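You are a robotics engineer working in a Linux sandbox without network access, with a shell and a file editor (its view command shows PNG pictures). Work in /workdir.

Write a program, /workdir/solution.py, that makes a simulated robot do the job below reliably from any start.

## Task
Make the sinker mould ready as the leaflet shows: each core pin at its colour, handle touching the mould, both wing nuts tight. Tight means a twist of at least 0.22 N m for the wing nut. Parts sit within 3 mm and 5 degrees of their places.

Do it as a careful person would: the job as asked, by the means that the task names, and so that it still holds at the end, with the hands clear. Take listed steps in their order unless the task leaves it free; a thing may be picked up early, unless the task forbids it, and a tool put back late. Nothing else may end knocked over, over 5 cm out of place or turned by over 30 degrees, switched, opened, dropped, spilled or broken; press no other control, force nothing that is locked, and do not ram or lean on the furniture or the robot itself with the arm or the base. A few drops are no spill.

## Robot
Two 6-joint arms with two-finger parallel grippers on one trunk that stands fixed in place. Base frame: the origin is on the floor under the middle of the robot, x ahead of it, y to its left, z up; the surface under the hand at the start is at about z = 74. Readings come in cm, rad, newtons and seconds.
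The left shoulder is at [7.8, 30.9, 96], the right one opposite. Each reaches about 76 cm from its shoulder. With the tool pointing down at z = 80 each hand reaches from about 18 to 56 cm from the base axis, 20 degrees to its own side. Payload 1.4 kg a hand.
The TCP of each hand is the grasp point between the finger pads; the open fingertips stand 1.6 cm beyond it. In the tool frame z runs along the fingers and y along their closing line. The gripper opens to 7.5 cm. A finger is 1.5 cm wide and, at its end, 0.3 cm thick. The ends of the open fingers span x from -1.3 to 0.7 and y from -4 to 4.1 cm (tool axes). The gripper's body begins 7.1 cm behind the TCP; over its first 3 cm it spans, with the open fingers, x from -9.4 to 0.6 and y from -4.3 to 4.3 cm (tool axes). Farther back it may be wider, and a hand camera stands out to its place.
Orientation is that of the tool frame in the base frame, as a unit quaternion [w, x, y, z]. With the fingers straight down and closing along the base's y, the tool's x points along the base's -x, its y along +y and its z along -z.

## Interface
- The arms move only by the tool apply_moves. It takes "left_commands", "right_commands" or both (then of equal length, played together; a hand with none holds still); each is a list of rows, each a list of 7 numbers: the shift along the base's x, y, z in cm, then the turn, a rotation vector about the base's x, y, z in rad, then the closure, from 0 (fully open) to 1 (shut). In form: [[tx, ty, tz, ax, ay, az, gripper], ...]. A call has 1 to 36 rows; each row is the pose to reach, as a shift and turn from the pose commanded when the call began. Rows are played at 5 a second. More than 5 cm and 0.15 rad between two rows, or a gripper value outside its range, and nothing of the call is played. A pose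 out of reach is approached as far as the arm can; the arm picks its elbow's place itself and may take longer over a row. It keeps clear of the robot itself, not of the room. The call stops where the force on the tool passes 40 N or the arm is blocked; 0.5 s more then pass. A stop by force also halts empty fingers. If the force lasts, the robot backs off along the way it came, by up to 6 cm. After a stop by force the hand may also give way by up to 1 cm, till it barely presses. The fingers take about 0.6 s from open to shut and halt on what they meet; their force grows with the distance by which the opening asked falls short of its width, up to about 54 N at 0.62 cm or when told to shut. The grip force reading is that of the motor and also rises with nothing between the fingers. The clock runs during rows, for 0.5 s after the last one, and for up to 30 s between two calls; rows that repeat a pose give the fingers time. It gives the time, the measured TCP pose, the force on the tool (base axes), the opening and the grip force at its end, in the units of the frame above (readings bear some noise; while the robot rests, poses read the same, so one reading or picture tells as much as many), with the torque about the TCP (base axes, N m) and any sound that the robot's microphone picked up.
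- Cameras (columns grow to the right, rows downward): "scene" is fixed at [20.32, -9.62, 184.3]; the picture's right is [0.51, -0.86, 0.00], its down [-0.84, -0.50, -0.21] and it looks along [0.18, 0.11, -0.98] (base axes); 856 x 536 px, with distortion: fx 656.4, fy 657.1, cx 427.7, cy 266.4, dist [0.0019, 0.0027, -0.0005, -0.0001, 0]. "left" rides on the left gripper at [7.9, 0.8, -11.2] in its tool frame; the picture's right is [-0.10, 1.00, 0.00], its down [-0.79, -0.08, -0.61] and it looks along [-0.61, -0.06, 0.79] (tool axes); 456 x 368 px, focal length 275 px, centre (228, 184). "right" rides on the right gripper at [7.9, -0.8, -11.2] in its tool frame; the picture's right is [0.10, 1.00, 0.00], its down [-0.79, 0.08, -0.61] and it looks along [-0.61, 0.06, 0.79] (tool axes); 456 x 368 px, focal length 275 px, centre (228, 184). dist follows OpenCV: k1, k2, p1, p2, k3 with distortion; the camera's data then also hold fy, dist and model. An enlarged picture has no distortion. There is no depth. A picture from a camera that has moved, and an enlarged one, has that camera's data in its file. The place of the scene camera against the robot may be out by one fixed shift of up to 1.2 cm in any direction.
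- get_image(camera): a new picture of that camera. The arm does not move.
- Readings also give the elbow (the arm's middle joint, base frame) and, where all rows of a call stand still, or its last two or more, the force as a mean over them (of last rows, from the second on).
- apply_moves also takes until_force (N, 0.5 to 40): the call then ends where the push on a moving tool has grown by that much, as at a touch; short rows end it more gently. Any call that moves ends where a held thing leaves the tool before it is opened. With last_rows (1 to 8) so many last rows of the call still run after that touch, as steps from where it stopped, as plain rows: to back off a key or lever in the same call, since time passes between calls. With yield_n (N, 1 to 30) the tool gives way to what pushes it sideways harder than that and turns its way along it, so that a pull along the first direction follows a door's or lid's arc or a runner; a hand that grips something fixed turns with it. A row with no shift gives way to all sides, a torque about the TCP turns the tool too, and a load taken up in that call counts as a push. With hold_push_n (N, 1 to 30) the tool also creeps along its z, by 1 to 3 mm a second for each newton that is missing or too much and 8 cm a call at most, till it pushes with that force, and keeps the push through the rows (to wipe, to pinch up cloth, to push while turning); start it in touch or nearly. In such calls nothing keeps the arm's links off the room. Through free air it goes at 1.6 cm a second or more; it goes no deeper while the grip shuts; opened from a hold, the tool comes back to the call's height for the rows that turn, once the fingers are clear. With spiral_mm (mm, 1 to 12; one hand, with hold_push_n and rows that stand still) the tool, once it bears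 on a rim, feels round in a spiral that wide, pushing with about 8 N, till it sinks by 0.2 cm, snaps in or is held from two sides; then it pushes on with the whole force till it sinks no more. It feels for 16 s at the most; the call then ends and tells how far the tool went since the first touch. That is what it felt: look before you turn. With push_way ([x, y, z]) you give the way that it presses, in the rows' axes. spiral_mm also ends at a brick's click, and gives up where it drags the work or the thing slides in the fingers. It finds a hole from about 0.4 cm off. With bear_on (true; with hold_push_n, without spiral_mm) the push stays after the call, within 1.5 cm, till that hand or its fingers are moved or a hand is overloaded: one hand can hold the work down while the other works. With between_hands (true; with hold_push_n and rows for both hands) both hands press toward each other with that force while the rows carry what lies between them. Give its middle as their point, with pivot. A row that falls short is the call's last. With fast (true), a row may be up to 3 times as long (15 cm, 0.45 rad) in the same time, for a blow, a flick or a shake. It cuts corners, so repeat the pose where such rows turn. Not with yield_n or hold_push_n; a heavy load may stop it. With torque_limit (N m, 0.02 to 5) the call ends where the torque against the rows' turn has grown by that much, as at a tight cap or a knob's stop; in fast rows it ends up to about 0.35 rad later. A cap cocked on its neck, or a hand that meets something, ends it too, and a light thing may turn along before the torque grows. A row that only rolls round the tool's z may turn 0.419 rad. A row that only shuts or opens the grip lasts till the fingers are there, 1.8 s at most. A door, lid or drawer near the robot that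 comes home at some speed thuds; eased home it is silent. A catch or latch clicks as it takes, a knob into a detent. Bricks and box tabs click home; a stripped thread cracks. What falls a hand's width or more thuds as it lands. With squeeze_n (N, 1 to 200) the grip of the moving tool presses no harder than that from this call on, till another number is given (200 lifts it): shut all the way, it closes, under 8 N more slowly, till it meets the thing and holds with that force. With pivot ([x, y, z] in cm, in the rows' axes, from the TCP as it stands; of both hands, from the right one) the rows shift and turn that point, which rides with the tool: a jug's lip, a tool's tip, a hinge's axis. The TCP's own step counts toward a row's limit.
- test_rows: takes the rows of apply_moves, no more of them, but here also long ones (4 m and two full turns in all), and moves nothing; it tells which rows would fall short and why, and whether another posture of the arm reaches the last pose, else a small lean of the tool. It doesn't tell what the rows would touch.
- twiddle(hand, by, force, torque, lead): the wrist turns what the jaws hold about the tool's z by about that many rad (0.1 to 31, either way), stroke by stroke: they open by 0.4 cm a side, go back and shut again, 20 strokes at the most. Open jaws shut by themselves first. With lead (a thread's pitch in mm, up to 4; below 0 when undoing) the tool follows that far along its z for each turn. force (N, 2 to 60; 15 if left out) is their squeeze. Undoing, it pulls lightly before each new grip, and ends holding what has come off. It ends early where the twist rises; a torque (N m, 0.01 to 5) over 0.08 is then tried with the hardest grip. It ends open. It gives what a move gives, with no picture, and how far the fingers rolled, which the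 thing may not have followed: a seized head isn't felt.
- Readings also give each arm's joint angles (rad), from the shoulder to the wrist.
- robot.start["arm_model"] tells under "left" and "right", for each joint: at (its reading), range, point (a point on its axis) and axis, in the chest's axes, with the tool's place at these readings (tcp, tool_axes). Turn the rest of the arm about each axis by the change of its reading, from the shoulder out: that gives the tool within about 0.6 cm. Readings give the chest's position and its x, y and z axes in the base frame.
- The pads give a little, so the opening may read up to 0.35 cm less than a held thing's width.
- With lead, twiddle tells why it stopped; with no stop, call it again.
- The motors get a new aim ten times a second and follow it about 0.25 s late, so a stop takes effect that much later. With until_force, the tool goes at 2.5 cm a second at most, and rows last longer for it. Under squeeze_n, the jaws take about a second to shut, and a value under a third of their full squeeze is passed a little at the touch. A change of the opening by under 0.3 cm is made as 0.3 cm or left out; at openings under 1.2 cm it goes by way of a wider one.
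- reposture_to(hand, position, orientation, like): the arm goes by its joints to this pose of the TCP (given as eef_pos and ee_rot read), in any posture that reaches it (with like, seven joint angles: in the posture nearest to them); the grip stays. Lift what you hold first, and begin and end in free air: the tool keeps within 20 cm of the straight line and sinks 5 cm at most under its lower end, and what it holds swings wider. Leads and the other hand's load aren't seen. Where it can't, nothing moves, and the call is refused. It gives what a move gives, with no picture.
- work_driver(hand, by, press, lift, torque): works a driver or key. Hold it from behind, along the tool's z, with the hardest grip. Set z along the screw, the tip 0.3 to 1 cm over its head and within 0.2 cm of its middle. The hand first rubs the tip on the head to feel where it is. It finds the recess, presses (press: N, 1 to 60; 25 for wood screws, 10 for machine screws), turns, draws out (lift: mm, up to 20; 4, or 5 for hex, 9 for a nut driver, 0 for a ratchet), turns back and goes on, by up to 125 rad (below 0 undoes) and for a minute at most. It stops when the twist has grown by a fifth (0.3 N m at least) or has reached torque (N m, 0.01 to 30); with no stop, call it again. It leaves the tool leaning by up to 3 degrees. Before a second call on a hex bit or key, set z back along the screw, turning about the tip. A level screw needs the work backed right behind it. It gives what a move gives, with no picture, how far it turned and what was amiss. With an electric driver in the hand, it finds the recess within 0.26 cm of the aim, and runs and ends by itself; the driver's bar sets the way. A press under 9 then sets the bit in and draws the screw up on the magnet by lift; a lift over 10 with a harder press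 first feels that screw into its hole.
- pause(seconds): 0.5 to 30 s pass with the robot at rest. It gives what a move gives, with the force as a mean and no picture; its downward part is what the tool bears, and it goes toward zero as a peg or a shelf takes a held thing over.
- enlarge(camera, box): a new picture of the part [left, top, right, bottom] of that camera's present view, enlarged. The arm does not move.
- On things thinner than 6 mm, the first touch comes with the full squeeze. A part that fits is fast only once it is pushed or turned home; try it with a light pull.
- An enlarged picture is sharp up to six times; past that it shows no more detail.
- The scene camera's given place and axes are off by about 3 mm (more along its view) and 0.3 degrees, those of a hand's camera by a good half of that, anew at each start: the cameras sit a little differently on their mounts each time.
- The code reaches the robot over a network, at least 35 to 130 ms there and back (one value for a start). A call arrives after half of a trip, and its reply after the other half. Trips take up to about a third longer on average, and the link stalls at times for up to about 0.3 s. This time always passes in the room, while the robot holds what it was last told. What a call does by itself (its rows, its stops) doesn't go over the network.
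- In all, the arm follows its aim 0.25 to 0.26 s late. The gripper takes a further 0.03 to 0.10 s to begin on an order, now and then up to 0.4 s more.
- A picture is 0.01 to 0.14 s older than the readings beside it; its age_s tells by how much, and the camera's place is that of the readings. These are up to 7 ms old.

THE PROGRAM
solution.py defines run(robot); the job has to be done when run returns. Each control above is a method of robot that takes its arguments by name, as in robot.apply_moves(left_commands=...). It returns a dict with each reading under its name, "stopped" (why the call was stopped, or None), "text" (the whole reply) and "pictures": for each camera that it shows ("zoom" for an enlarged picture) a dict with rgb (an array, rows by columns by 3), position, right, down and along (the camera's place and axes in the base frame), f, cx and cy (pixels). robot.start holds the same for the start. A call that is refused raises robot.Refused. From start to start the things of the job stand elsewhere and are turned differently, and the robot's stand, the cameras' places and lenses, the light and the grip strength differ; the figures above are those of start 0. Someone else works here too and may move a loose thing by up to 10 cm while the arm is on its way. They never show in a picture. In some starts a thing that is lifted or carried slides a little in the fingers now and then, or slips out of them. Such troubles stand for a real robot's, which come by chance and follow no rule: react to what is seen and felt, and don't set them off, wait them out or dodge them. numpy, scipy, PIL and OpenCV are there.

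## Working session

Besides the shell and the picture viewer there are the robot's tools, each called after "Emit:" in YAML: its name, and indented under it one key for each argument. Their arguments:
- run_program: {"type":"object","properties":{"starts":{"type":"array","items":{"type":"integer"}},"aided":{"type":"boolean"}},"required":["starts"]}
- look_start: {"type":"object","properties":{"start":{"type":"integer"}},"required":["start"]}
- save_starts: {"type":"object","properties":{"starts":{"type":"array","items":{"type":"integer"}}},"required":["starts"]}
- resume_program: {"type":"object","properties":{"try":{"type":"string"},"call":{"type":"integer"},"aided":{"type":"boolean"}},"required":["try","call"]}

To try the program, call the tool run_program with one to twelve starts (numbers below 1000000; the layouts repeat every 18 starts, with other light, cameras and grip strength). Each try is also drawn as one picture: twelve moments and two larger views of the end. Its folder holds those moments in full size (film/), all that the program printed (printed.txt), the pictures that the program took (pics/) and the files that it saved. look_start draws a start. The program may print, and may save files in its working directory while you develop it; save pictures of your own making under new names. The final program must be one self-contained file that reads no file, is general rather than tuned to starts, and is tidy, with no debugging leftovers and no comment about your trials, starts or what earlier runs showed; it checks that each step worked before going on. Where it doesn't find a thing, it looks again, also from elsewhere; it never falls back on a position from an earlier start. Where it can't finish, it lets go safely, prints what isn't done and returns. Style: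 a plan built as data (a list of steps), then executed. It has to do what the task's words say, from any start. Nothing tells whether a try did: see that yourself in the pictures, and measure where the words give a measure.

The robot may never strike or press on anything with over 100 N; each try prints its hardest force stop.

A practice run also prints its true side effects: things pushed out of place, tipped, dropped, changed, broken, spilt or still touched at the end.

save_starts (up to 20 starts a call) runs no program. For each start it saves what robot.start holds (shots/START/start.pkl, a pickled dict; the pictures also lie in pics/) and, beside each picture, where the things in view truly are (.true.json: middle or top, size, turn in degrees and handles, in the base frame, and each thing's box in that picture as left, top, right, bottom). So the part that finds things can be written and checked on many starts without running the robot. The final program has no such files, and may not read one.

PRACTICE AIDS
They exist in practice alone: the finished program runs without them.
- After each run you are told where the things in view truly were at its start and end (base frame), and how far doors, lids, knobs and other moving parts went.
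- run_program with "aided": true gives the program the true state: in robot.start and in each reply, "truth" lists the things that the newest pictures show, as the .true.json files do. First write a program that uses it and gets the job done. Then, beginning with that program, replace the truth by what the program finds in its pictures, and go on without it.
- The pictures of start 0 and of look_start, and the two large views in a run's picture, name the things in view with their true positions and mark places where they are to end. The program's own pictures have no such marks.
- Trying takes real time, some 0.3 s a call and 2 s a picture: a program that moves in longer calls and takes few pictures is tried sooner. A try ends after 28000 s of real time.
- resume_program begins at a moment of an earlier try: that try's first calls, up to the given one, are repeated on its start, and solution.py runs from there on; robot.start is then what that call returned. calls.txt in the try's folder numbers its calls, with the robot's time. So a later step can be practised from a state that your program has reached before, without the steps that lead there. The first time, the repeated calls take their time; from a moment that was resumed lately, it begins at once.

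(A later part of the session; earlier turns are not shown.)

```bash
cd /workdir/dev; cat p90_hands.py p92_nuts.py
```

```text
# ---------------------------------------------------------------- picking up and putting down

SLIP = spread_of((0.3, 0.03, 0.3), (1.5, 9, 3))
PRESS = 12.0


class Hands(Bench):
    """Moves parts about."""

    def __init__(self, robot):
        super().__init__(robot)
        self.span, self.wobble = 0.0, None

    def free_spots(self, part):
        """Up to three places on the table with room for the part and the fingers: in the middle and to each side."""
        grid = np.array([(x, y, TABLE) for x in range(28, 44, 2) for y in range(-36, 37, 3)], float)
        room = min(part.shape.radius + 3.5, 9)
        for shape, T in self.obstacles(part):
            grid = grid[shape.distances(T, grid + 0.5 * EZ, room) >= room]
        return [min(grid, key=lambda spot: norm(spot[:2] - (32, y))) for y in (0, 18, -18) if len(grid)]

    def plan_route(self, name, seats):
        """The loose part of this name that is easiest to bring to one of the seats, and its route."""
        arms, best = list(self.arms.values()), (None, None)
        for stops in (0, 1, 2):
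            for part in self.loose(name) if best[1] is None or (stops == 1 and best[1].cost > STOP + 2) else []:
                bound = best[1].cost if best[1] else math.inf
                route = best_route(arms, part.kind, part.T, seats, self.free_spots(part), self.obstacles(part), stops, bound)
                best = (part, route) if route else best
        if best[1] is None:
            raise Trouble('neither arm can bring the %s to its place' % name)
        return best

    def fetch(self, name, seats):
        """Takes up a part of this name so that it can be brought to one of the seats, and gives that move.

        On the way the part may be put on the table, to be stood up or left to the other arm."""
        for _ in range(4):
            if not self.loose(name):
                self.hunt(name, self.last_seen, 1)
            if not self.loose(name):
                raise Trouble('a %s could not be found' % name)
            part, route = self.plan_route(name, seats)
            self.pick(part, route.move)
            if route.stop is None:
                return route.move
            self.set_down(route.move.arm, route.move.goal, route.move.release, route.stop)
        raise Trouble('the %s does not lie as it should' % name)

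    def grasp(self, part, move):
        """Shuts the fingers on the part as the move says."""
        arm, held = move.arm, inv(move.pick) @ part.T
        out = way_out(move.pick)
        clear = (apply(part.T, part.shape.points) @ out).max() - (apply(move.pick, arm.gripper()[0].points) @ out).min() + 0.4
        arm.closure = 1 - move.opening / JAWS
        self.travel(arm, shifted(move.pick, max(HOVER, clear + 1) * out))
        for height in (clear, 0.25, 0):
            self.look(arm)
            if not self.observe(arm, part, 0.9 if height == clear else 0.3):
                self.refind(part)
                raise Trouble('the %s is not where it was' % part.name)
            target = part.T @ inv(held)
            if clearance(target, move.opening, self.obstacles(part)) < -0.25:
                raise Trouble('there is no room for the fingers at the %s' % part.name)
            if height:
                arm.line_to(shifted(target, height * out), 0.8)
            if height != 0.25:
                arm.settle(shifted(target, height * out), (0, 0, 1), 0.1, 0.3 if height else 0.1, 2.5)
        arm.grip(0)
        if not -0.45 < arm.width - move.width < 0.25:
            width = arm.width
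            self.let_go(arm, move.opening)
            part.spread = part.spread + spread_of(0.3, 10)
            raise Trouble('the fingers closed to %.1f cm on the %s' % (width, part.name))
        self.holding, self.held, self.span = part, self.gripped(inv(arm.tool()) @ part.T, held), move.width
        self.wobble = spread_of((0.08, 0.03, 0.08), (1, 3, 2))

    def pick(self, part, move):
        arm = move.arm
        self.grasp(part, move)
        arm.payload = part.kind.mass
        arm.line_to(shifted(arm.tool(), HOVER * EZ), 0.7, free=False)
        self.look(arm)
        self.check_hold(arm)

    @staticmethod
    def gripped(before, planned):
        """Where the closing fingers bring a part: it keeps its place along their faces."""
        miss = gap(before, planned)
        return nudge(planned, miss * (1, 0, 1, 0, 1, 0))

    def check_hold(self, arm):
        """Measures how the part sits in the hand."""
        part, tool = self.holding, arm.tool()
        part.put(part.anchor, tool @ self.held, part.spread)
        if arm.width < 0.4 * self.span:
            raise Trouble('the %s has left the fingers' % part.name)
        view, others = self.close_up(arm, part)[0].moved(arm.eye()), [(shape, inv(tool) @ T) for shape, T in self.in_view(arm, part)]
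        firm = sight(view, others, part.shape, self.held, self.wobble + spread_of(0.01, 0.2))
        slid = sight(view, others, part.shape, self.held, self.wobble + SLIP, 0.8)
        seen = slid if slid.quality > firm.quality + 0.08 else firm
        if seen.quality < 0.25:
            raise Trouble('the %s has shifted in the fingers' % part.name)
        sightline = unit(apply(self.held, part.shape.solids[0].middle) - arm.eye()[:3, 3])
        if seen is firm and part.shape.radius < 3:  # The size of a small part tells its distance worse than the grasp did.
            seen = seen._replace(T=shifted(seen.T, sightline * (sightline @ gap(self.held, seen.T)[:3])))
        self.held, self.wobble = seen.T, seen.spread

    def let_go(self, arm, opening):
        """Opens the fingers and draws them off."""
        if self.holding:
            T = arm.tool() @ self.held
            self.holding.put(self.nearest_fixture(T[:3, 3]), T, spread_of(0.25, 6))
        self.holding, arm.payload = None, 0.0
        arm.aim_here()
        arm.grip(opening)
        arm.line_to(shifted(arm.tool(), HOVER * way_out(arm.tool())), 0.8, free=False)
        arm.resync()

    def set_down(self, arm, goal, opening, stop):
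        """Puts the part on the table at a goal frame, and sees whether it comes to lie at the stop."""
        part = self.holding
        self.travel(arm, shifted(goal @ inv(self.held), 2 * EZ))
        self.look(arm)
        self.check_hold(arm)
        target = shifted(goal @ inv(self.held), 0.2 * EZ)
        arm.line_to(shifted(target, 0.2 * EZ), 0.5)
        arm.settle(target, self.held[:3, 3], 0.4, 0.15, 2)
        arm.feel(1.5)
        stop = shifted(stop, ((arm.tool() @ self.held)[:3, 3] - goal[:3, 3]) * (1, 1, 0))
        self.let_go(arm, opening + 0.8)
        part.put(part.anchor, stop, spread_of((0.5, 0.5, 0.1), (3, 3, 12)))
        self.look(arm)
        if not self.observe(arm, part, 1.2):
            self.refind(part)

    def put_aside(self, arm):
        """Gets rid of the part in the hand, on a free piece of the table."""
        part, kind = self.holding, self.holding.kind
        for rest in kind.rests:
            for spot in sorted(self.free_spots(part), key=lambda spot: norm(spot - shoulder(arm.hand))):
                goals = set_downs(kind, rest, spot, arm.tool() @ self.held, self.held)
                _, goal, opening = placings(arm, self.held, goals, self.span, self.obstacles())
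                if goal is not None:
                    return self.set_down(arm, goal, opening, at_rest(kind, rest, goal, spot))
        goal = standing(part.shape, DOWN @ self.held[:3, :3], self.free_spots(part)[0])
        self.set_down(arm, goal, self.span + 1.4, goal)

    def comes_up(self, arm):
        """Lifts the part in the hand, unless it is on a seat or a stud. If it is caught, the hand goes back. Tells whether it came."""
        start, (x, y, z) = arm.tool(), self.placed(arm)[:3, 3]
        axes = [vec(0, 0, 0)] if self.holding.name == 'top' else STUDS.values()
        if self.holding.home or (z < STUD_TOP - 0.2 and any(norm(axis[:2] - (x, y)) < 0.4 for axis in axes)):
            return False
        arm.line_to(shifted(start, HOVER * EZ), 0.5, free=False)
        if arm.tool()[2, 3] > start[2, 3] + 1:
            return True
        arm.line_to(start, 0.5, free=False)
        return False

    def free_hand(self, arm, patience):
        """Empties the hand: on the table while there is patience and the part comes along, else where it is."""
        if self.holding and arm.width > 0.4 * self.span and patience and self.comes_up(arm):
            arm.resync()
            self.put_aside(arm)
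        else:
            self.let_go(arm, max(arm.width + 1.4 * (arm.closure == 1), (1 - arm.closure) * JAWS))

    def recover(self):
        """Brings the hand clear and empty after trouble, and finds the part that it held."""
        part = self.holding
        for patience in (2, 1, 0) if self.active else ():
            with contextlib.suppress(Trouble):
                self.free_hand(self.active, patience)
                break
        if part in self.parts:
            with contextlib.suppress(Trouble):
                self.refind(part)

    # Work at the mould. Frames and points are in the mould's frame here.

    def placed(self, arm):
        """The held part's frame."""
        return inv(self.mould.T) @ arm.tool() @ self.held

    def watch(self, arm, point):
        """Measures the mould round one of its points, and the part in the hand. Tells whether the mould showed."""
        seen = self.look(arm, (apply(self.mould.T, point), 9))
        self.check_hold(arm)
        return self.mould in seen

    def align(self, arm, goal, point, height, across, turn):
        """Brings the part so high over its goal that lowering the shoulder will land it there.

        point is the point at which that counts most; across (cm) and turn (degrees) are the tolerances."""
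        pulses = blind = 0
        for _ in range(5):
            blind = 0 if self.watch(arm, point) else blind + 1
            if blind > 2:
                raise Trouble('the mould is not where it was')
            tip = apply(self.held @ inv(goal), point)
            way = arm.descent(tip)
            target = shifted(self.mould.T @ goal @ inv(self.held), way * height / way[2])
            miss = gap(target, arm.tool())
            if norm(miss[:3]) > 1.1 or miss[2] > 0.5 * height or pulses == 8:
                arm.line_to(shifted(target, 0.4 * EZ), 0.6, free=miss[2] < 0)
            pulses = arm.settle(target, tip, across, 0.16, turn, way)
            if norm(miss[:3]) < 0.4 and not pulses:
                return

    def touched(self, arm, point, sunk):
        """The part has come down on a surface that it seems to be so far under: it must be nearer to the camera."""
        sightline = unit(apply(inv(arm.tool()) @ self.mould.T, point) - arm.eye()[:3, 3])
        rise = -(arm.tool()[:3, :3] @ sightline)[2]
        self.held = shifted(self.held, sightline * float(np.clip(-sunk * rise / (rise ** 2 + 0.01), -0.5, 0.5)))

    def lower(self, arm, top, bottom):
        """Lets the part come down to a height at which it may touch, and wiggles it on toward a lower one."""
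        for force in (2, 3, 4):
            arm.feel(force)
            if self.placed(arm)[2, 3] < top + 0.15:
                break
        start = self.placed(arm)
        for _ in range(4):
            before = self.placed(arm)
            if before[2, 3] < bottom or norm(gap(before, start)[:2]) > 0.35:
                return
            arm.feel(2, 2.5)
            if before[2, 3] - self.placed(arm)[2, 3] < 0.1:
                return

    def engage(self, arm, entry, point, depth, approach):
        """Lowers the part from its entry pose into a hole or over a stud, by depth or more."""
        for attempt in range(10):
            aside = 0.07 * (attempt > 2) * vec(math.cos(2.4 * attempt), math.sin(2.4 * attempt), 0)
            self.align(arm, shifted(entry, aside), point + aside, *approach)
            with contextlib.suppress(Stopped):
                self.lower(arm, entry[2, 3], entry[2, 3] - depth)
            self.watch(arm, point)
            miss = apply(self.placed(arm) @ inv(entry), point) - point
            sunk = entry[2, 3] - self.placed(arm)[2, 3]
            if sunk > depth - 0.15 and norm(miss[:2]) < 0.45:
                return
            if norm(miss[:2]) < 0.45:
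                self.touched(arm, point, sunk)
            else:
                arm.line_to(shifted(arm.tool(), (max(sunk, 0) + 0.8) * EZ), 0.6, free=False)
        raise Trouble('the %s would not go on' % self.holding.name)

    def sink(self, arm, goal):
        """Lowers the top on its studs till it is at its goal or goes no farther, bearing it rearward past the pins' handles."""
        for _ in range(8):
            left = self.placed(arm)[2, 3] - goal[2, 3]
            if left < 0.15:
                return
            arm.line_to(self.mould.T @ shifted(goal, vec(0, 0.5, max(0.0, left - 0.7))) @ inv(self.held), 0.2, free=False)
            if self.placed(arm)[2, 3] - goal[2, 3] > left - 0.15:
                arm.push(self.mould.T[:3, :3] @ vec(0, 4, -1))
                arm.feel(3, 2)
                if self.placed(arm)[2, 3] - goal[2, 3] > left - 0.15:
                    return

    def press(self, point):
        """Presses down on a point of the top with the shut fingertips; at the front also rearward, off the pins' handles."""
        at = apply(self.mould.T, point)
        options = [(arm, tool_for(at, spin[:3, 1], rad(lean), 0)) for arm in self.arms.values() for spin in SPINS for lean in range(0, 47, 9)]
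        cost, arm, T = min(((strain(arm, T) + (arm is not self.active) + abs(inverse(arm.hand, T)[0][5]), arm, T) for arm, T in options
                            if clearance(shifted(T, 0.6 * EZ), 0, self.obstacles()) > 0.3), key=lambda option: option[0])
        if cost == math.inf:
            raise Trouble('neither arm can press there')
        arm.closure = 1.0
        self.travel(arm, shifted(T, 2.5 * EZ))
        self.look(arm)
        arm.line_to(shifted(T, apply(self.mould.T, point) - at + 0.5 * EZ), 0.5)
        with contextlib.suppress(Stopped):
            arm.feel(PRESS / 3)
            arm.push(self.mould.T[:3, :3] @ vec(0, max(0.0, -2.5 * point[1]), -PRESS))
            arm.rock(self.mould.T[:3, 0] * PRESS / 2)
        arm.aim_here()
        arm.line_to(shifted(arm.tool(), HOVER * EZ), 0.8, free=False)
        arm.resync()
        return arm
# ---------------------------------------------------------------- screwing the wing nuts

NOTCH, PITCH = rad(6), 0.125
TWIST = 0.45


def nut_grip(at, heading, lean, tips):
    """The tool frame that holds an upright nut by its hub or across the tips of its wings."""
    return tool_for(at + (1.27 if tips else 0.7) * EZ, rot(EZ * heading)[:, 1], lean, 0.6 if tips else 0.42)


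Stroke = namedtuple('Stroke', 'notches quarters lean')


class Wrench:
    """The strokes that an arm can make round a stud. A stroke begins with the hand so many quarter turns from the wings."""

    def __init__(self, arm, at, things):
        self.arm, self.sweeps = arm, {}
        for lean in np.radians([0, 8, 15, 22, 28, 34, 40, 46]):
            grips = [nut_grip(at, k * NOTCH, lean, False) for k in range(60)]
            free = [strain(arm, T) < 3 + 4 * lean and clearance(T, 2.0, things) > 0.05 for T in grips]
            self.sweeps[lean] = [next(n for n in range(61) if n == 60 or not free[k - n]) - 1 for k in range(60)]

    def best(self, wings, enough=30):
        """The stroke from a heading of the wings that goes far enough, with an easy lean and by the hub if it can."""
        k = round(wings / NOTCH)
        strokes = [Stroke(sweeps[(k + 15 * quarters) % 60], quarters, lean) for lean, sweeps in self.sweeps.items() for quarters in range(4)]
        return max(strokes, key=lambda s: min(s.notches, enough) - 4 * abs(s.lean - rad(15)) - 2 * (s.quarters % 2))

    def worth(self):
        """The least number of notches to a stroke."""
        return min(self.best(k * NOTCH).notches for k in range(30))


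class Fitter(Hands):
    """Screws nuts down."""

    def read_nut(self, arm, nut):
        """Measures the height and the heading of a nut on its stud. Tells whether it is there."""
        view, others = self.close_up(arm, nut)
        spread = spread_of((0.02, 0.02, 0.12), (0.7, 0.7, 8)) + self.mould.doubt(arm, nut.middle())
        seen = sight(view, others, NUT, nut.T, spread, 0.3)
        if seen.quality < 0.8:
            tries = [sight(view, others, NUT, nut.T @ spin, spread + spread_of((0, 0, 0.25), 0), 0.4) for spin in SPINS[:12]]
            seen = max(tries, key=lambda s: s.quality * s.count)
        if seen.quality < 0.55:
            return False
        nut.put(self.mould, flat(*nut.T[:2, 3], (seen.T[2, 3] + nut.T[2, 3]) / 2, yaw_of(seen.T)), seen.spread)
        return True

    def take_hold(self, wrench, nut, enough):
        """Grips the nut, and gives the angle through which it can be turned from there."""
        arm, lift = wrench.arm, 0.0
        for _ in range(6):
            wings = yaw_of(nut.T)
            stroke = wrench.best(wings, enough)
            tips = stroke.quarters % 2
            width, heading = TIPS if tips else HUB, wings + stroke.quarters * math.pi / 2
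            arm.closure = 1 - (width + 2.7) / JAWS
            self.travel(arm, shifted(nut_grip(nut.T[:3, 3], heading, stroke.lean, tips), 2.2 * EZ))
            self.look(arm, (nut.middle(), 9))
            if not self.read_nut(arm, nut):
                raise Trouble('the nut is not on its stud')
            if abs(wrap(yaw_of(nut.T) - wings, math.pi)) > rad(6 if tips else 22):
                continue
            target = nut_grip(nut.T[:3, 3] + lift * EZ, heading, stroke.lean, tips)
            arm.line_to(shifted(target, 0.1 * EZ), 0.6)
            arm.settle(target, (0, 0, 1), 0.16, 0.14, 3)
            arm.grip(0)
            if -0.4 < arm.width - width < 0.2:
                return stroke.notches * NOTCH
            lift += 0.15 if arm.width > width else -0.15
            self.let_go(arm, width + 2.7)
        raise Trouble('the nut could not be gripped')

    def turn_nut(self, arm, nut, angle, pace):
        """Turns the gripped nut on by an angle. Tells whether the twist rose to its limit before that."""
        start, axis, n = arm.tool(), frame(nut.T[:3, 3]), int(angle / pace) + 1
        turns = [flat(0, 0, -PITCH * a / (2 * math.pi), -a) for a in np.linspace(0, angle, n + 1)[1:]]
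        try:
            arm.follow([arm.joints_for(axis @ turn @ inv(axis) @ start) for turn in turns], free=False, torque_limit=TWIST)
            limited = False
        except Stopped as stop:
            if 'torque' not in str(stop):
                raise
            limited = True
        done = max(0.0, angle + wrap(yaw_of(start @ inv(arm.tool())) - angle) - limited * rad(25))
        nut.put(self.mould, nut.T @ flat(0, 0, -PITCH * done / (2 * math.pi), -done), nut.spread)
        return limited

    def screw_down(self, nut, seat):
        """Turns a nut that is on its stud, stroke by stroke, till it is on its seat and twice stands up to the full twist."""
        wrench = max((Wrench(arm, seat[:3, 3], self.obstacles(nut)) for arm in self.arms.values()), key=Wrench.worth)
        if wrench.worth() < 4:
            raise Trouble('neither arm can reach round the nut')
        arm, limited, total = wrench.arm, 0, 0.0
        while total < 2 * math.pi * 1.5 / PITCH:
            angle = self.take_hold(wrench, nut, 12 if limited else 30)
            height, wings = nut.T[2, 3] - seat[2, 3], yaw_of(nut.T)
            limited = limited + 1 if self.turn_nut(arm, nut, angle, 0.12 if height > 0.1 else 0.07) else 0
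            self.let_go(arm, arm.width + 2.8)
            total += max(angle, 1.0)
            if limited > 1:
                self.look(arm, (nut.middle(), 9))
                if self.read_nut(arm, nut) and abs(wrap(wings - yaw_of(nut.T), math.pi)) < rad(12):
                    if height > 0.25:
                        raise Trouble('the nut is stuck above its seat')
                    return
        raise Trouble('the nut does not get tight')
```

```bash
cd /workdir/dev; cat p93_slide.py p95_job.py; cat xr.py
```

```text
# ---------------------------------------------------------------- sliding the fixtures

HANDY = 46.0  # How far ahead of the robot the mould is easy to work on.
HANDLES = {'mould': [stud + (STUD_TOP - 0.7) * EZ for stud in STUDS.values()], 'clamp board': WASHER_PEGS[1:]}
FRONTS = {'mould': [vec(x, -2.8, -1.0) for x in (-11.4, 11.4)], 'clamp board': [vec(x, -8.5, 0.6) for x in (-10, 10)]}
FOOTING = 12.0  # The radius at which the table's friction holds a fixture against turning.


class Slider(Fitter):
    """Slides a fixture over the table, one end at a time."""

    def lanes(self, fixture, most):
        """For each thing on the table, how far, up to so much, the fixture can come toward the robot without nearing it."""
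        low, high = fixture.shape.points.min(0), fixture.shape.points.max(0)
        rim = np.array([(x, low[1] + y, low[2] + 0.5) for x in np.linspace(low[0] - 1, high[0] + 1, 21) for y in (0, 4, 8)])
        lanes = {}
        for thing in (thing for thing in (*self.fixtures, *self.parts) if thing is not fixture):
            rooms = [thing.shape.distances(thing.T, apply(fixture.T, rim - way * EY)).min() for way in np.arange(0, most + 1)]
            lanes[thing] = min([most] + [way - 1 for way, room in enumerate(rooms) if room < min(1.0, rooms[0] - 0.1)])
        return lanes

    def stance(self, point, depth, way, width, leans):
        """The arm and the tool frame that best bring the fingertips to a point, and along a way from there."""
        frames = [tool_for(point, spin[:3, 1], rad(lean), depth) for spin in SPINS for lean in leans]
        options = [(max(strain(arm, shifted(T, by)) for by in (0 * way, way, 2 * EZ)), arm, T) for arm in self.arms.values() for T in frames]
        for cost, arm, T in sorted(options, key=lambda option: option[0]):
            if cost < math.inf and clearance(T, width, self.obstacles()) > 0.2:
                return arm, T
        raise Trouble('neither arm can get at it')

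    def approach(self, arm, fixture, T, width):
        """Brings the tool to a frame at the fixture from above."""
        pose, arm.closure = inv(fixture.T) @ T, 1 - width / JAWS
        self.travel(arm, shifted(T, 4.5 * EZ))
        if fixture not in self.look(arm):
            raise Trouble('it is not where it was')
        arm.line_to(shifted(fixture.T @ pose, 0.2 * EZ), 0.7)
        arm.settle(fixture.T @ pose, (0, 0, 1), 0.25, 0.18, 3)

    def pull(self, fixture, handle, way):
        """Takes a stud or a peg between the fingers and draws it along."""
        arm, T = self.stance(apply(fixture.T, handle), 0.6, way, 4.4, range(0, 51, 5))
        self.approach(arm, fixture, T, 4.4)
        arm.grip(0)
        if not 0.4 < arm.width < 2.5:
            raise Trouble('the fingers missed their hold')
        self.drag(arm, fixture, handle, way, 0.0)
        self.let_go(arm, 4.4)

    def shove(self, fixture, front, way):
        """Pushes a point of the front along with the shut fingers, leaning so that their sloping edge stands upright."""
        ahead, point = fixture.T[:3, 1], apply(fixture.T, front)
        arm, T = self.stance(point - 1.6 * ahead, 0.3, way + ahead, 0, (35, 40))
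        self.approach(arm, fixture, T, 0)
        self.drag(arm, fixture, front, way, ahead @ (apply(fixture.T, front) - apply(arm.tool(), (FINGER[0, 1], 0, FINGER[0, 0]))))
        arm.line_to(shifted(arm.tool(), -ahead), 0.5, free=False)
        arm.line_to(shifted(arm.tool(), 5 * EZ), 0.8, free=False)
        arm.resync()

    def drag(self, arm, fixture, point, way, play):
        """Moves the hand that bears on a point of the fixture after so much play, and reckons how the fixture follows."""
        start, lever = shifted(arm.tool(), play * unit(way)), fixture.T[:3, :3] @ (point * (1, 1, 0))
        with contextlib.suppress(Stopped):
            arm.haul(way + play * unit(way))
        moved = gap(arm.tool(), start)[:3] * (1, 1, 0)
        turn = np.cross(lever, moved) / (FOOTING ** 2 + lever @ lever)
        fixture.forget(nudge(fixture.T, np.r_[moved + lever - rot(turn) @ lever, turn]), vec(0.8, 0.8, rad(4)))

    def slide_to(self, fixture, goal, method):
        """Pulls or shoves a fixture till it is about level with a goal frame. Tells whether it is."""
        for part in self.parts:
            if part.anchor is fixture and not part.home and not self.rides_on(part, fixture):
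                part.put(self.pin_board, part.T, part.spread)
        points, way = (HANDLES[fixture.name], -goal[:3, 1]) if method == self.pull else (FRONTS[fixture.name], goal[:3, 1])
        least, idle = math.inf, 0
        while idle < 3:
            left = [way @ (apply(goal, point) - apply(fixture.T, point)) for point in points]
            if max(left) < 1.2:
                return True
            least, idle = min(least, sum(left)), idle + (sum(left) > least - 0.7)
            try:
                method(fixture, points[np.argmax(left)], way * min(max(left), max(left) - min(left) + 6))
            except Trouble as trouble:
                print('sliding the %s: %s' % (fixture.name, trouble))
                self.recover()
            self.check_fixtures([fixture])
        return False

    def rides_on(self, part, fixture):
        under = part.middle() * (1, 1, 0) + (TABLE + 0.5) * EZ
        return fixture.shape.distances(fixture.T, under[None])[0] < 0
# ---------------------------------------------------------------- the job

# A step: the part that it is about, if any, that part's seat in the mould's frame, the method that gets it there,
# and the titles of the earlier steps whose parts it covers.
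Step = namedtuple('Step', 'title part seat method covers', defaults=[()])

# How a part goes in: the heights over its seat at which it enters, is surely in, and may be let go;
# then the height from which it is lowered, and the tolerances there across (cm) and in its turn (degrees).
Entry = namedtuple('Entry', 'meets caught releases approach')
ENTRIES = {'dowel': Entry(1.6, 0.95, [0.8], (0.35, 0.05, 1.5)),
           'top': Entry(STUD_TOP, STUD_TOP - 0.8, [0.2, 0.7, 1.2, 1.8, 2.4], (0.5, 0.06, (1, 1, 0.3))),
           'washer': Entry(1.9, 1.25, [1.0], (0.35, 0.06, 2)),
           'nut': Entry(0.8, 0.2, [0.0], (0.35, 0.06, 2))}
GONE = np.full(6, 99.0)


class Job(Slider):
    """Carries out steps, and keeps track of which of them hold."""

    def __init__(self, robot):
        super().__init__(robot)
        self.plan, self.done = [], {}

    # The methods of the steps.

    def draw_mould(self, step):
        """Slides the mould to where the arms work well, as far as the table before it is free."""
        way = min(self.lanes(self.mould, self.mould.T[0, 3] - HANDY).values())
        if way > 2.5:
            self.slide_to(self.mould, self.mould.T @ frame(-way * EY), self.pull)
        self.done[step.title] = self.mould

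    def draw_board(self, step):
        """Slides the clamp board nearer while the top lies on it beyond the arms' reach."""
        board = self.clamp_board
        for top in 2 * self.loose('top'):
            if self.rides_on(top, board) and not self.hold_for(top, top.T, top.T):
                for thing, way in self.lanes(board, 6).items():
                    if way < 6 and thing in self.parts:
                        self.move_aside(thing)
                self.slide_to(board, board.T @ frame(-min(self.lanes(board, 6).values()) * EY), self.pull)
        self.done[step.title] = board

    def put_back(self, step, fixture):
        if not self.slide_to(fixture, self.origins[fixture.name] @ frame(-1.5 * EY), self.shove):
            raise Trouble('the %s would not slide back' % fixture.name)
        self.done[step.title] = fixture

    def return_mould(self, step):
        self.put_back(step, self.mould)

    def return_board(self, step):
        self.put_back(step, self.clamp_board)

    def hold_for(self, part, pose, goal, firm=False):
        """A move that grips a part in a pose and lets go of it at a goal, or None."""
        return best_move(list(self.arms.values()), part.kind, pose, lambda held: [(goal, 0)], self.obstacles(part), firm=firm)

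    def bring(self, step, rises):
        """Takes up the step's part. Gives the arm, the seat as the part is turned, and the height and opening at which to let go."""
        alike = SPINS if step.part == 'nut' else KINDS[step.part].alike
        move = self.fetch(step.part, [(self.mould.T @ shifted(step.seat, rise * EZ) @ turn, rise - rises[0]) for rise in rises for turn in alike])
        goal = inv(self.mould.T) @ move.goal
        return move.arm, frame(step.seat[:3, 3], goal), goal[2, 3] - step.seat[2, 3], move.release

    def hover(self, arm, goal):
        self.travel(arm, self.mould.T @ goal @ inv(self.held))

    def put_on(self, step):
        """Lets a part down into its hole or over its studs."""
        entry = ENTRIES[step.part]
        arm, seat, rise, opening = self.bring(step, entry.releases)
        self.hover(arm, shifted(seat, (entry.meets + 2.5) * EZ))
        point = seat[:3, 3] * (1, 1, 0) + EZ * (0 if step.part == 'dowel' else STUD_TOP)
        self.engage(arm, shifted(seat, entry.meets * EZ), point, entry.meets - entry.caught, entry.approach)
        if step.part == 'top':
            self.sink(arm, shifted(seat, rise * EZ))
        if step.part == 'nut':
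            seat = flat(*seat[:3, 3], yaw_of(self.placed(arm)))
        self.leave(arm, step, seat, opening)

    def lay_in(self, step):
        """Lays a pin in its groove and slides it in."""
        arm, seat, _, opening = self.bring(step, [0.0])
        self.hover(arm, shifted(seat, 2.5 * EZ))
        for _ in range(4):
            self.align(arm, shifted(seat, -0.4 * EY), seat[:3, 3] * (1, 0, 0), 0.45, 0.05, (2, 2, 0.6))
            arm.feel(2)
            arm.feel(1.5, 1.5)
            self.watch(arm, seat[:3, 3])
            miss = gap(self.placed(arm), seat)
            if abs(miss[0]) < 0.15 and miss[2] < 0.25:
                self.slide_in(arm, seat)
                return self.leave(arm, step, seat, opening)
        raise Trouble('the %s would not lie in its groove' % step.part)

    def slide_in(self, arm, seat):
        """Pushes the pin in the hand along its groove till its handle touches the mould."""
        for force in (3, 4, 6):
            arm.push(self.mould.T[:3, :3] @ vec(0, force, -1))
            self.watch(arm, seat[:3, 3])
            if self.placed(arm)[1, 3] > seat[1, 3] - 0.1:
                return

    def tighten(self, step):
        nut = self.done[step.covers[-1]]
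        self.screw_down(nut, self.mould.T @ step.seat)
        self.done[step.title] = nut

    def leave(self, arm, step, seat, opening):
        """Lets go of the step's part on its seat."""
        part = self.holding
        self.let_go(arm, opening)
        part.put(self.mould, self.mould.T @ seat, spread_of(0.03, 0.5))
        part.home, self.done[step.title] = True, part

    # Checks and repairs.

    def miss(self, arm, part):
        """How far a part is off its seat, as a nudge in the mould's axes, seen from where the arm last looked.

        It is GONE if the part does not show where it should, and None if too little of that place shows."""
        view, others = self.close_up(arm, part)
        if part.name == 'dowel' and any(other.name == 'top' for other in self.done.values()):
            end = apply(part.T, [0.25 * spin[:3, 0] + 1.4 * EZ * np.sign(part.T[2, 2]) for spin in SPINS])
            if not view.inside(view.project(end)).all() or arm.gripper()[0].blocks(arm.tool(), view.camera[:3, 3], end, 0.2).any():
                return None
            return np.zeros(6) if paint_at(view, end) else GONE
        if len(edges(view, part.shape, part.T, others)) < (350 if part.name == 'top' else 45):
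            return None
        if part.name == 'nut':
            return np.zeros(6) if self.read_nut(arm, part) and part.local[2, 3] < STUD_TOP - 0.5 else GONE
        leeway = spread_of((0.04, 0.4, 0.08) if part.kind.name == 'pin' else (0.04, 0.04, 0.4), 4, self.mould.T)
        seen = sight(view, others, part.shape, part.T, leeway + self.mould.doubt(arm, part.middle()), 0.6)
        return turned_by(self.mould.T).T @ gap(seen.T, part.T) if seen.quality > (0.45 if part.name == 'washer' else 0.6) else GONE

    def inspect(self, part):
        """The part's miss, looked at again from other sides while it seems to be off its seat."""
        misses = []
        for bearing in (None, 0, 30, -30):
            if bearing is not None:
                self.go_and_see(part.middle(), 30 if part.name == 'top' else 20, bearing)
            miss = self.miss(self.active, part) if self.active else None
            if miss is not None:
                if seated(part, miss):
                    return miss
                misses.append(miss)
        return min(misses, key=norm, default=np.zeros(6))

    def ease_down(self, arm, seat):
        """Levels the top in the hand over the pins' handles, and lowers it."""
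        arm.payload = KINDS['top'].mass
        for _ in range(2):
            arm.line_to(self.mould.T @ shifted(seat, vec(0, 0.2, 1.3)) @ inv(self.held), 0.25, free=False)
            self.watch(arm, seat[:3, 3])
        self.sink(arm, shifted(seat, 0.2 * EZ))

    def regrip(self, part, miss, rise, method):
        """Grips a part that is off its seat, and brings it to so high over that by a method. Tells whether an arm could."""
        seat, pose = part.local, nudge(part.T, turned_by(self.mould.T) @ miss)
        move = self.hold_for(part, pose, shifted(part.T, rise * EZ), firm=True)
        if move:
            part.put(self.mould, pose, spread_of((0.04, 0.15, 0.08), 1, self.mould.T))
            try:
                self.grasp(part, move)
                method(move.arm, seat)
                self.let_go(move.arm, move.release)
            except Trouble:
                self.recover()
            part.put(self.mould, self.mould.T @ seat, spread_of(0.03, 0.5))
            self.look(move.arm)
        return move is not None

    def mend(self, part, miss, attempt):
        """Brings a pin or the top home if it is just short of its seat. Tells whether that was tried."""
        if part.name == 'top' and norm(miss[:2]) < 0.4 and miss[2] < 2:
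            if attempt > 1 or not self.regrip(part, miss, 0.2, self.ease_down):
                self.look(self.press(vec(np.clip(-300 * miss[4], -6, 6), np.clip(30 * miss[3], -1.7, 1.7), TOP_THICK)))
            return True
        short = part.kind.name == 'pin' and max(abs(miss[0]), abs(miss[2])) < 0.2 and abs(miss[1]) < 1.5
        return short and self.regrip(part, miss * (0, 1, 0, 0, 0, 0), 0, self.slide_in)

    def sits(self, part):
        """Whether the part is on its seat, after some mending if it needs that and is not clamped."""
        miss = self.inspect(part)
        for attempt in range(0 if any(step.method is Job.tighten and step.title in self.done for step in self.plan) else 5):
            if not seated(part, miss) and self.mend(part, miss, attempt):
                miss = self.inspect(part)
        return seated(part, miss / 2)

    def review(self, titles):
        """Makes sure that the parts of these steps are on their seats, and finds those that are not."""
        astray = []
        if self.active and titles:
            self.look(self.active)
        for part, title in {self.done[title]: title for title in titles}.items():
            if not self.sits(part):
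                self.undo(part)
                self.refind(part)
                astray.append(title)
        if astray:
            raise Trouble('not as it should be: ' + '; '.join(astray))

    def undo(self, part):
        """Counts the steps about this part as not done."""
        self.done = {title: other for title, other in self.done.items() if other is not part}
        part.home, self.mould.closed = False, self.mould.closed and part.name != 'top'

    def move_aside(self, part):
        """Moves a part to a free piece of the table. Tells whether an arm could."""
        kind, arms = part.kind, list(self.arms.values())
        for rest, spot in itertools.product(kind.rests, self.free_spots(part)):
            move = best_move(arms, kind, part.T, functools.partial(set_downs, kind, rest, spot, part.T), self.obstacles(part))
            if move:
                self.undo(part)
                self.pick(part, move)
                self.set_down(move.arm, move.goal, move.release, at_rest(kind, rest, move.goal, spot))
                return True
        return False

    def uncover(self, step):
        """Takes off what has been put over a step's seat."""
        for later in reversed(self.plan):
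            if later.title in self.done and step.title in later.covers:
                part = self.done[later.title]
                if part.name == 'nut' and part.local[2, 3] < 2.3:
                    raise Trouble('the nut over it is screwed on')
                self.uncover(later)
                if not self.move_aside(part):
                    raise Trouble('the %s over it cannot be taken off' % part.name)

    def clear_mould(self, step):
        """Takes off what has fallen on the mould, unless it is the very part that the step needs."""
        over = apply(self.mould.T, [(x, y, z) for x in range(-12, 13) for y in range(-4, 3) for z in (0.5, 1.9)])
        for part in [part for part in self.parts if not part.home]:
            if self.loose(step.part) != [part] and part.shape.distances(part.T, over).min() < 0.4:
                self.move_aside(part)

    # The run.

    def carry_out(self, plan):
        """Does the first step that does not hold, till all do or one keeps failing. One that fits no part is then passed over."""
        self.plan, troubles = plan, Counter()
        while True:
            step = next((step for step in plan if step.title not in self.done and (step.part or troubles[step.title] < 2)), None)
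            try:
                if step is None:
                    return self.review([step.title for step in plan if step.part not in (None, 'dowel')])
                if troubles[step.title] in (2, 4):
                    self.check_fixtures(self.fixtures)
                self.clear_mould(step)
                self.uncover(step)
                self.review(step.covers)
                step.method(self, step)
                self.review([step.title, *step.covers] if step.part else [])
                self.mould.closed |= step.part == 'top'
            except Trouble as trouble:
                title = step.title if step else 'last look'
                print('%s: %s' % (title, trouble))
                troubles[title] += 1
                self.recover()
                if troubles[title] > 6:
                    return


def seated(part, miss):
    if part.kind.name == 'pin':
        return miss[1] > -0.14 and norm(miss[:3]) < 0.22 and norm(miss[[3, 5]]) < rad(2.5)
    shift, tilt = {'top': (0.14, 2), 'washer': (0.4, 12)}.get(part.name, (0.2, 4))
    return norm(miss[:3]) < shift and norm(miss[3:5]) < rad(tilt)


def make_plan(colours):
    """The leaflet's steps, for the colours of the labels from left to right."""
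    dowels = [Step(side + ' dowel in its hole', 'dowel', frame(HOLES[side] - 0.2 * EZ), Job.put_on) for side in SIDE]
    pins = [Step('%s pin in groove %d' % (colour, i + 1), colour + ' pin', frame((GROOVES[i], -2.8, 0), turn_between(EZ, EY)), Job.lay_in)
            for i, colour in enumerate(colours)]
    top = [Step('top on the mould', 'top', frame(), Job.put_on, [step.title for step in dowels + pins])]
    washers = [Step(side + ' washer on its stud', 'washer', frame(STUDS[side] + 1.6 * EZ), Job.put_on, [top[0].title])
               for side in SIDE]
    nuts = [Step(side + ' nut on its stud', 'nut', frame(STUDS[side] + 2.5 * EZ), Job.put_on, [washer.title])
            for side, washer in zip(SIDE, washers)]
    tight = [Step(side + ' nut tight', 'nut', frame(STUDS[side] + 1.8 * EZ), Job.tighten, [*nut.covers, nut.title])
             for side, nut in zip(SIDE, nuts)]
    near = [Step('mould within reach for the ' + parts, None, None, Job.draw_mould) for parts in ('dowels', 'pins')]
    return [near[0], *dowels, near[1], *pins,
            Step('top within reach', None, None, Job.draw_board), *top, Step('clamp board in its place', None, None, Job.return_board),
            *washers, *nuts, *tight, Step('mould in its place', None, None, Job.return_mould)]


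def run(robot):
    job, plan = Job(robot), None
    for _ in range(2):
        try:
            plan = plan or make_plan(job.take_stock())
        except Trouble as trouble:
            print('looking over the bench: %s' % trouble)
            job.recover()
    if plan:
        job.carry_out(plan)
    for arm in job.arms.values():
        with contextlib.suppress(Trouble):
            job.park(arm)
    undone = [step.title for step in plan if step.title not in job.done] if plan else ['the whole job']
    print('Not done: ' + '; '.join(undone) if undone else 'The mould is ready.')
exec(open('/workdir/dev/common.py').read())
print=log
def trace(cls,name,after=lambda s,r,*a:'',before=None):
    f=getattr(cls,name)
    def g(s,*a,**k):
        if before:log('>',name,before(s,*a))
        t=time.process_time()
        try:r=f(s,*a,**k)
        except Trouble as e:log('X',name,repr(e));raise
        log('<',name,after(s,r,*a),'cpu %.0f'%(time.process_time()-t) if time.process_time()-t>3 else '');return r
    setattr(cls,name,g)
def key(p):return p.name.split()[0]
def held(s,arm):return f"{where(s,arm)} {[t for t in tru(key(s.holding)) if norm(vec(*t[0])-s.placed(arm)[:3,3])<3.5]}" if s.holding else ''
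def pose(p):return p and f'{p.name} {p.middle().round(1)} tilt {deg(tilt_of(p.T)):.0f} yaw {deg(yaw_of(p.T)):.0f}'
trace(Job,'plan_route',lambda s,r,*a:f'{pose(r[0])} {mv(r[1].move)} goal lean {deg(tilt_of(r[1].move.goal@inv(r[0].T)@r[1].move.pick@FLIP)):.0f} stop {None if r[1].stop is None else r[1].stop[:3,3]}')
trace(Job,'pick',lambda s,r,p,m:f'w {m.arm.width} held {s.held[:3,3]} vs plan {gap(s.held,inv(m.pick)@STATE["pT"])}',lambda s,p,m:STATE.update(pT=p.T) or '')
trace(Job,'align',lambda s,r,arm,*a:held(s,arm))
trace(Job,'touched',lambda s,r,arm,pt,sunk:f'sunk {sunk:.2f} '+held(s,arm))
trace(Job,'engage',lambda s,r,arm,*a:held(s,arm))
trace(Job,'sink',lambda s,r,arm,*a:held(s,arm))
trace(Job,'set_down',lambda s,r,*a:[pose(p) for p in s.parts if not p.home and p.middle()[0]<45 and p.middle()[2]<75.6 and abs(p.middle()[1])<28])
trace(Job,'press',lambda s,r,*a:tru('top'))
trace(Job,'miss',lambda s,r,arm,p:f'{p.name} {None if r is None else "GONE" if r is GONE else str(r[:3])+str(np.degrees(r[3:]).round(1))} {[t for t in tru(key(p)) if norm(vec(*t[0])-p.local[:3,3])<2.2]}')
trace(Job,'take_hold',lambda s,r,w,n,e:f'{w.arm.hand} {deg(r):.0f} deg lean {deg(tilt_of(w.arm.tool()@FLIP)):.0f} w {w.arm.width} z {n.local[2,3]:.2f} yaw {deg(yaw_of(n.local))%180:.0f} {[t for t in tru("nut") if t[0][0]*n.local[0,3]>0]}')
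trace(Job,'turn_nut',lambda s,r,a,*x:f'{r} T {a.torque} {tru("nut") if r else ""}')
trace(Job,'take_stock',lambda s,r:f'{r}\n   '+'\n   '.join(pose(p) for p in s.parts if 'pin' not in p.name))
trace(Job,'drag',lambda s,r,arm,f,pt,way,play:f'{arm.hand} {f.name} {pt} {way} play {play:.1f} lean {deg(tilt_of(arm.tool()@FLIP)):.0f} -> {f.T[:2,3]} {deg(yaw_of(f.T)):.0f} F {arm.force}')
trace(Job,'find_leaflet',lambda s,r:f'{apply(inv(s.mould.T),s.leaflet[:3,3])} {deg(yaw_of(inv(s.mould.T)@s.leaflet)):.0f}')
trace(Job,'check_fixtures',lambda s,r,F:f'{F[0].T[:2,3]} {deg(yaw_of(F[0].T)):.1f} {[(t["centre"],t["yaw"]) for t in STATE["truth"] if F[0].name in t["name"] and "top" not in t["name"]]}')
for n in('comes_up','recover','put_aside','mend','locate','move_aside','refind'):
    if hasattr(Job,n):trace(Job,n,lambda s,r,*a:r)
_unc=Job.clear_mould
def uncover(s,step):
    if not s.holding:save(s,'before '+step.title)
    return _unc(s,step)
Job.clear_mould=uncover
_run,_Job,_stock=run,Job,Job.take_stock
def take_stock(s):
    if not getattr(s,'colours',None):s.colours=_stock(s)
    return s.colours
Job.take_stock=take_stock
def run(robot):
    global Job
    hook(robot)
    if robot.start['time_s']>0:
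        B=load(robot,_Job,'/workdir/runs/'+open('/workdir/dev/resume.txt').read().strip())
        class M(type):
            def __call__(c,r):return B
        Job=M('Job',(_Job,),{})
    try:_run(robot)
    except Exception:builtins.print(traceback.format_exc()[-300:]);log(traceback.format_exc())
    finish();LOG.flush()
    L=open('log.txt').read().split('\n');builtins.print('\n'.join([l[:150] for l in L if '] X ' in l][:0]+[l[:150] for l in L[-2:]]))
trace(Job,'regrip',lambda s,r,p,*a:f'{p.name} {r} {tru(key(p))}')
```

```bash
cd /workdir/dev; sed -n '186,240p' ../runs/042_start30/calls.txt | cut -c1-160; grep -n -i "dowel" ../runs/042_start30/log.txt | head -30 | cut -c1-220; ls ../runs/042_start30/pics | sed -n '1,400p' | tr '\n' ' ' | cut -c1-3000
```

```text
186 310.3 s apply_moves
187 311.1 s reposture_to
188 313.5 s apply_moves
189 313.5 s get_image
190 319.4 s apply_moves
191 319.4 s get_image
192 319.6 s enlarge
193 322.7 s apply_moves
194 322.9 s get_image
195 323.0 s enlarge
196 326.4 s apply_moves
197 326.5 s get_image
198 326.8 s enlarge
199 329.9 s apply_moves
200 331.1 s apply_moves
201 333.2 s apply_moves
202 334.0 s reposture_to
203 338.3 s apply_moves
204 338.3 s get_image
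205 338.4 s enlarge
206 340.1 s apply_moves
207 341.4 s apply_moves
208 342.6 s apply_moves
209 343.8 s apply_moves
210 345.0 s apply_moves
211 345.0 s get_image
212 345.2 s enlarge
213 348.3 s apply_moves
214 348.3 s get_image
215 348.4 s enlarge
216 352.0 s apply_moves
217 352.1 s get_image
218 352.2 s enlarge
219 355.4 s apply_moves
220 356.6 s apply_moves
221 358.8 s apply_moves
222 359.6 s reposture_to
223 363.4 s apply_moves
224 363.4 s get_image
225 366.8 s apply_moves
226 366.8 s get_image
227 370.3 s apply_moves
228 373.3 s apply_moves
229 373.4 s get_image
230 377.9 s apply_moves
231 382.1 s apply_moves
232 382.1 s get_image
233 382.3 s enlarge
234 384.1 s apply_moves
235 385.3 s apply_moves
236 385.4 s get_image
237 385.5 s enlarge
238 387.5 s apply_moves
239 387.6 s get_image
240 387.7 s enlarge
97:[99 182s] recognise [66.43 -6.99 73.95] -> ('dowel', array([64.76, -5.61, 75.39]), 0, 21) cpu 6.4
116:   dowel [63.1 35.6 77.2] tilt 0 yaw -87
117:   dowel [64.8 -5.6 75.4] tilt 0 yaw 21
120:[116 209s] CHECKPOINT before mould within reach for the dowels
145:[189 259s] CHECKPOINT before left dowel in its hole
146:[189 260s] < plan_route dowel [63.1 35.6 77.2] tilt 0 yaw -87 left cost 1.6 lean 30 w 1.0 open 3.4 rel 2.4 goal lean 0 goal lean 30 stop None 
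153:[198 268s] recognise [63.17 35.54 77.21] -> ('dowel', array([63.95, 35.78, 76.61]), 1, 4) cpu 2.5
155:[198 268s] X pick Trouble('the dowel is not where it was')
156:[198 268s] left dowel in its hole: the dowel is not where it was
158:[202 270s] CHECKPOINT before left dowel in its hole
159:[202 272s] < plan_route dowel [64.  35.8 76.6] tilt 1 yaw 4 left cost 1.8 lean 30 w 1.0 open 3.4 rel 2.4 goal lean 0 goal lean 31 stop None 
169:[218 283s] recognise [63.22 35.78 77.23] -> ('dowel', array([63.92, 35.79, 76.62]), 0, 4) cpu 2.5
171:[218 283s] X pick Trouble('the dowel is not where it was')
172:[218 283s] left dowel in its hole: the dowel is not where it was
187:[229 291s] CHECKPOINT before left dowel in its hole
188:[229 293s] < plan_route dowel [63.9 35.8 76.6] tilt 0 yaw 4 left cost 1.8 lean 30 w 1.0 open 3.4 rel 2.4 goal lean 0 goal lean 30 stop None 
220:[282 330s] < miss dowel [ 0.01 -0.01 -0.02][-0.7  0.9  1.7] [([-9.87, 1.63, -0.2], 0, 118)] 
221:[282 330s] CHECKPOINT before right dowel in its hole
222:[282 331s] < plan_route dowel [64.8 -5.6 75.4] tilt 0 yaw 21 right cost 5.3 lean 42 w 1.0 open 3.4 rel 1.8 goal lean 0 goal lean 42 stop None 
267:[335 366s] < miss dowel [-0.04  0.02  0.01][-0.3  0.2 -0.2] [([9.74, 1.67, -0.2], 0, 101)] 
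494:[697 621s] < miss dowel None [([-9.87, 1.63, -0.2], 0, 118)] 
497:[700 622s] < miss dowel [ 0.02 -0.01 -0.05][-1.6  0.7  0.2] [([-9.87, 1.63, -0.2], 0, 118)] 
499:[701 623s] < miss dowel [ 0.   -0.01 -0.07][-0.9  1.3 -1.5] [([9.74, 1.67, -0.2], 0, 101)] 
581:[784 693s] < miss dowel [0. 0. 0.][0. 0. 0.] [([-9.87, 1.63, -0.2], 1, 124)] 
582:[785 693s] < miss dowel [0. 0. 0.][0. 0. 0.] [([9.74, 1.67, -0.2], 1, 101)] 
000_left.json 000_left.png 000_right.json 000_right.png 000_scene.json 000_scene.png 007_right.json 007_right.png 010_right.json 010_right.png 012_right.json 012_right.png 015_right.json 015_right.png 018_right.json 018_right.png 021_right.json 021_right.png 023_right.json 023_right.png 026_right.json 026_right.png 028_right.json 028_right.png 031_right.json 031_right.png 034_right.json 034_right.png 036_right.json 036_right.png 039_right.json 039_right.png 041_right.json 041_right.png 044_right.json 044_right.png 046_right.json 046_right.png 049_right.json 049_right.png 050_zoom.json 050_zoom.png 051_zoom.json 051_zoom.png 055_left.json 055_left.png 057_left.json 057_left.png 060_left.json 060_left.png 062_left.json 062_left.png 065_left.json 065_left.png 068_left.json 068_left.png 070_left.json 070_left.png 073_left.json 073_left.png 075_left.json 075_left.png 078_left.json 078_left.png 080_left.json 080_left.png 083_left.json 083_left.png 085_left.json 085_left.png 088_left.json 088_left.png 089_zoom.json 089_zoom.png 090_zoom.json 090_zoom.png 091_zoom.json 091_zoom.png 093_left.json 093_left.png 094_zoom.json 094_zoom.png 095_zoom.json 095_zoom.png 096_zoom.json 096_zoom.png 098_left.json 098_left.png 099_zoom.json 099_zoom.png 1000_zoom.json 1000_zoom.png 1003_right.json 1003_right.png 1004_zoom.json 1004_zoom.png 1007_right.json 1007_right.png 1008_zoom.json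 1008_zoom.png 100_zoom.json 100_zoom.png 1010_right.json 1010_right.png 1011_zoom.json 1011_zoom.png 1016_right.json 1016_right.png 1017_zoom.json 1017_zoom.png 1019_right.json 1019_right.png 1020_zoom.json 1020_zoom.png 1021_zoom.json 1021_zoom.png 1027_right.json 1027_right.png 1028_zoom.json 1028_zoom.png 1029_zoom.json 1029_zoom.png 1031_right.json 1031_right.png 1032_zoom.json 1032_zoom.png 1033_zoom.json 1033_zoom.png 1035_right.json 1035_right.png 1036_zoom.json 1036_zoom.png 1037_zoom.json 1037_zoom.png 103_left.json 103_left.png 1040_right.json 1040_right.png 1041_zoom.json 1041_zoom.png 1042_zoom.json 1042_zoom.png 1046_right.json 1046_right.png 1047_zoom.json 1047_zoom.png 1048_zoom.json 1048_zoom.png 1053_right.json 1053_right.png 1054_zoom.json 1054_zoom.png 1055_zoom.json 1055_zoom.png 1056_zoom.json 1056_zoom.png 1058_right.json 1058_right.png 1059_zoom.json 1059_zoom.png 105_left.json 105_left.png 1062_right.json 1062_right.png 1063_zoom.json 1063_zoom.png 1065_right.json 1065_right.png 1066_zoom.json 1066_zoom.png 1067_right.json 1067_right.png 1068_zoom.json 1068_zoom.png 1070_right.json 1070_right.png 1071_zoom.json 1071_zoom.png 1072_zoom.json 1072_zoom.png 1073_zoom.json 1073_zoom.png 1076_left.json 1076_left.png 1077_zoom.json 1077_zoom.png 1078_zoom.json 1078_zoom.png 107_left.json 107_left.png 1088_left.json 1088_left.png 1089_zoom.json 1089_zoom.png 1090_zoom.json 1090_zoom.png 1105_left.json 1105_left.png 1106_zoom.json 1106_zoom.png 1107_zoom.json 1107_zoom.png 110_left.json 110_left.png 1116_left.json 1116_left.png 1117_zoom.json 1117_zoom.png 1118_zoom.json
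```

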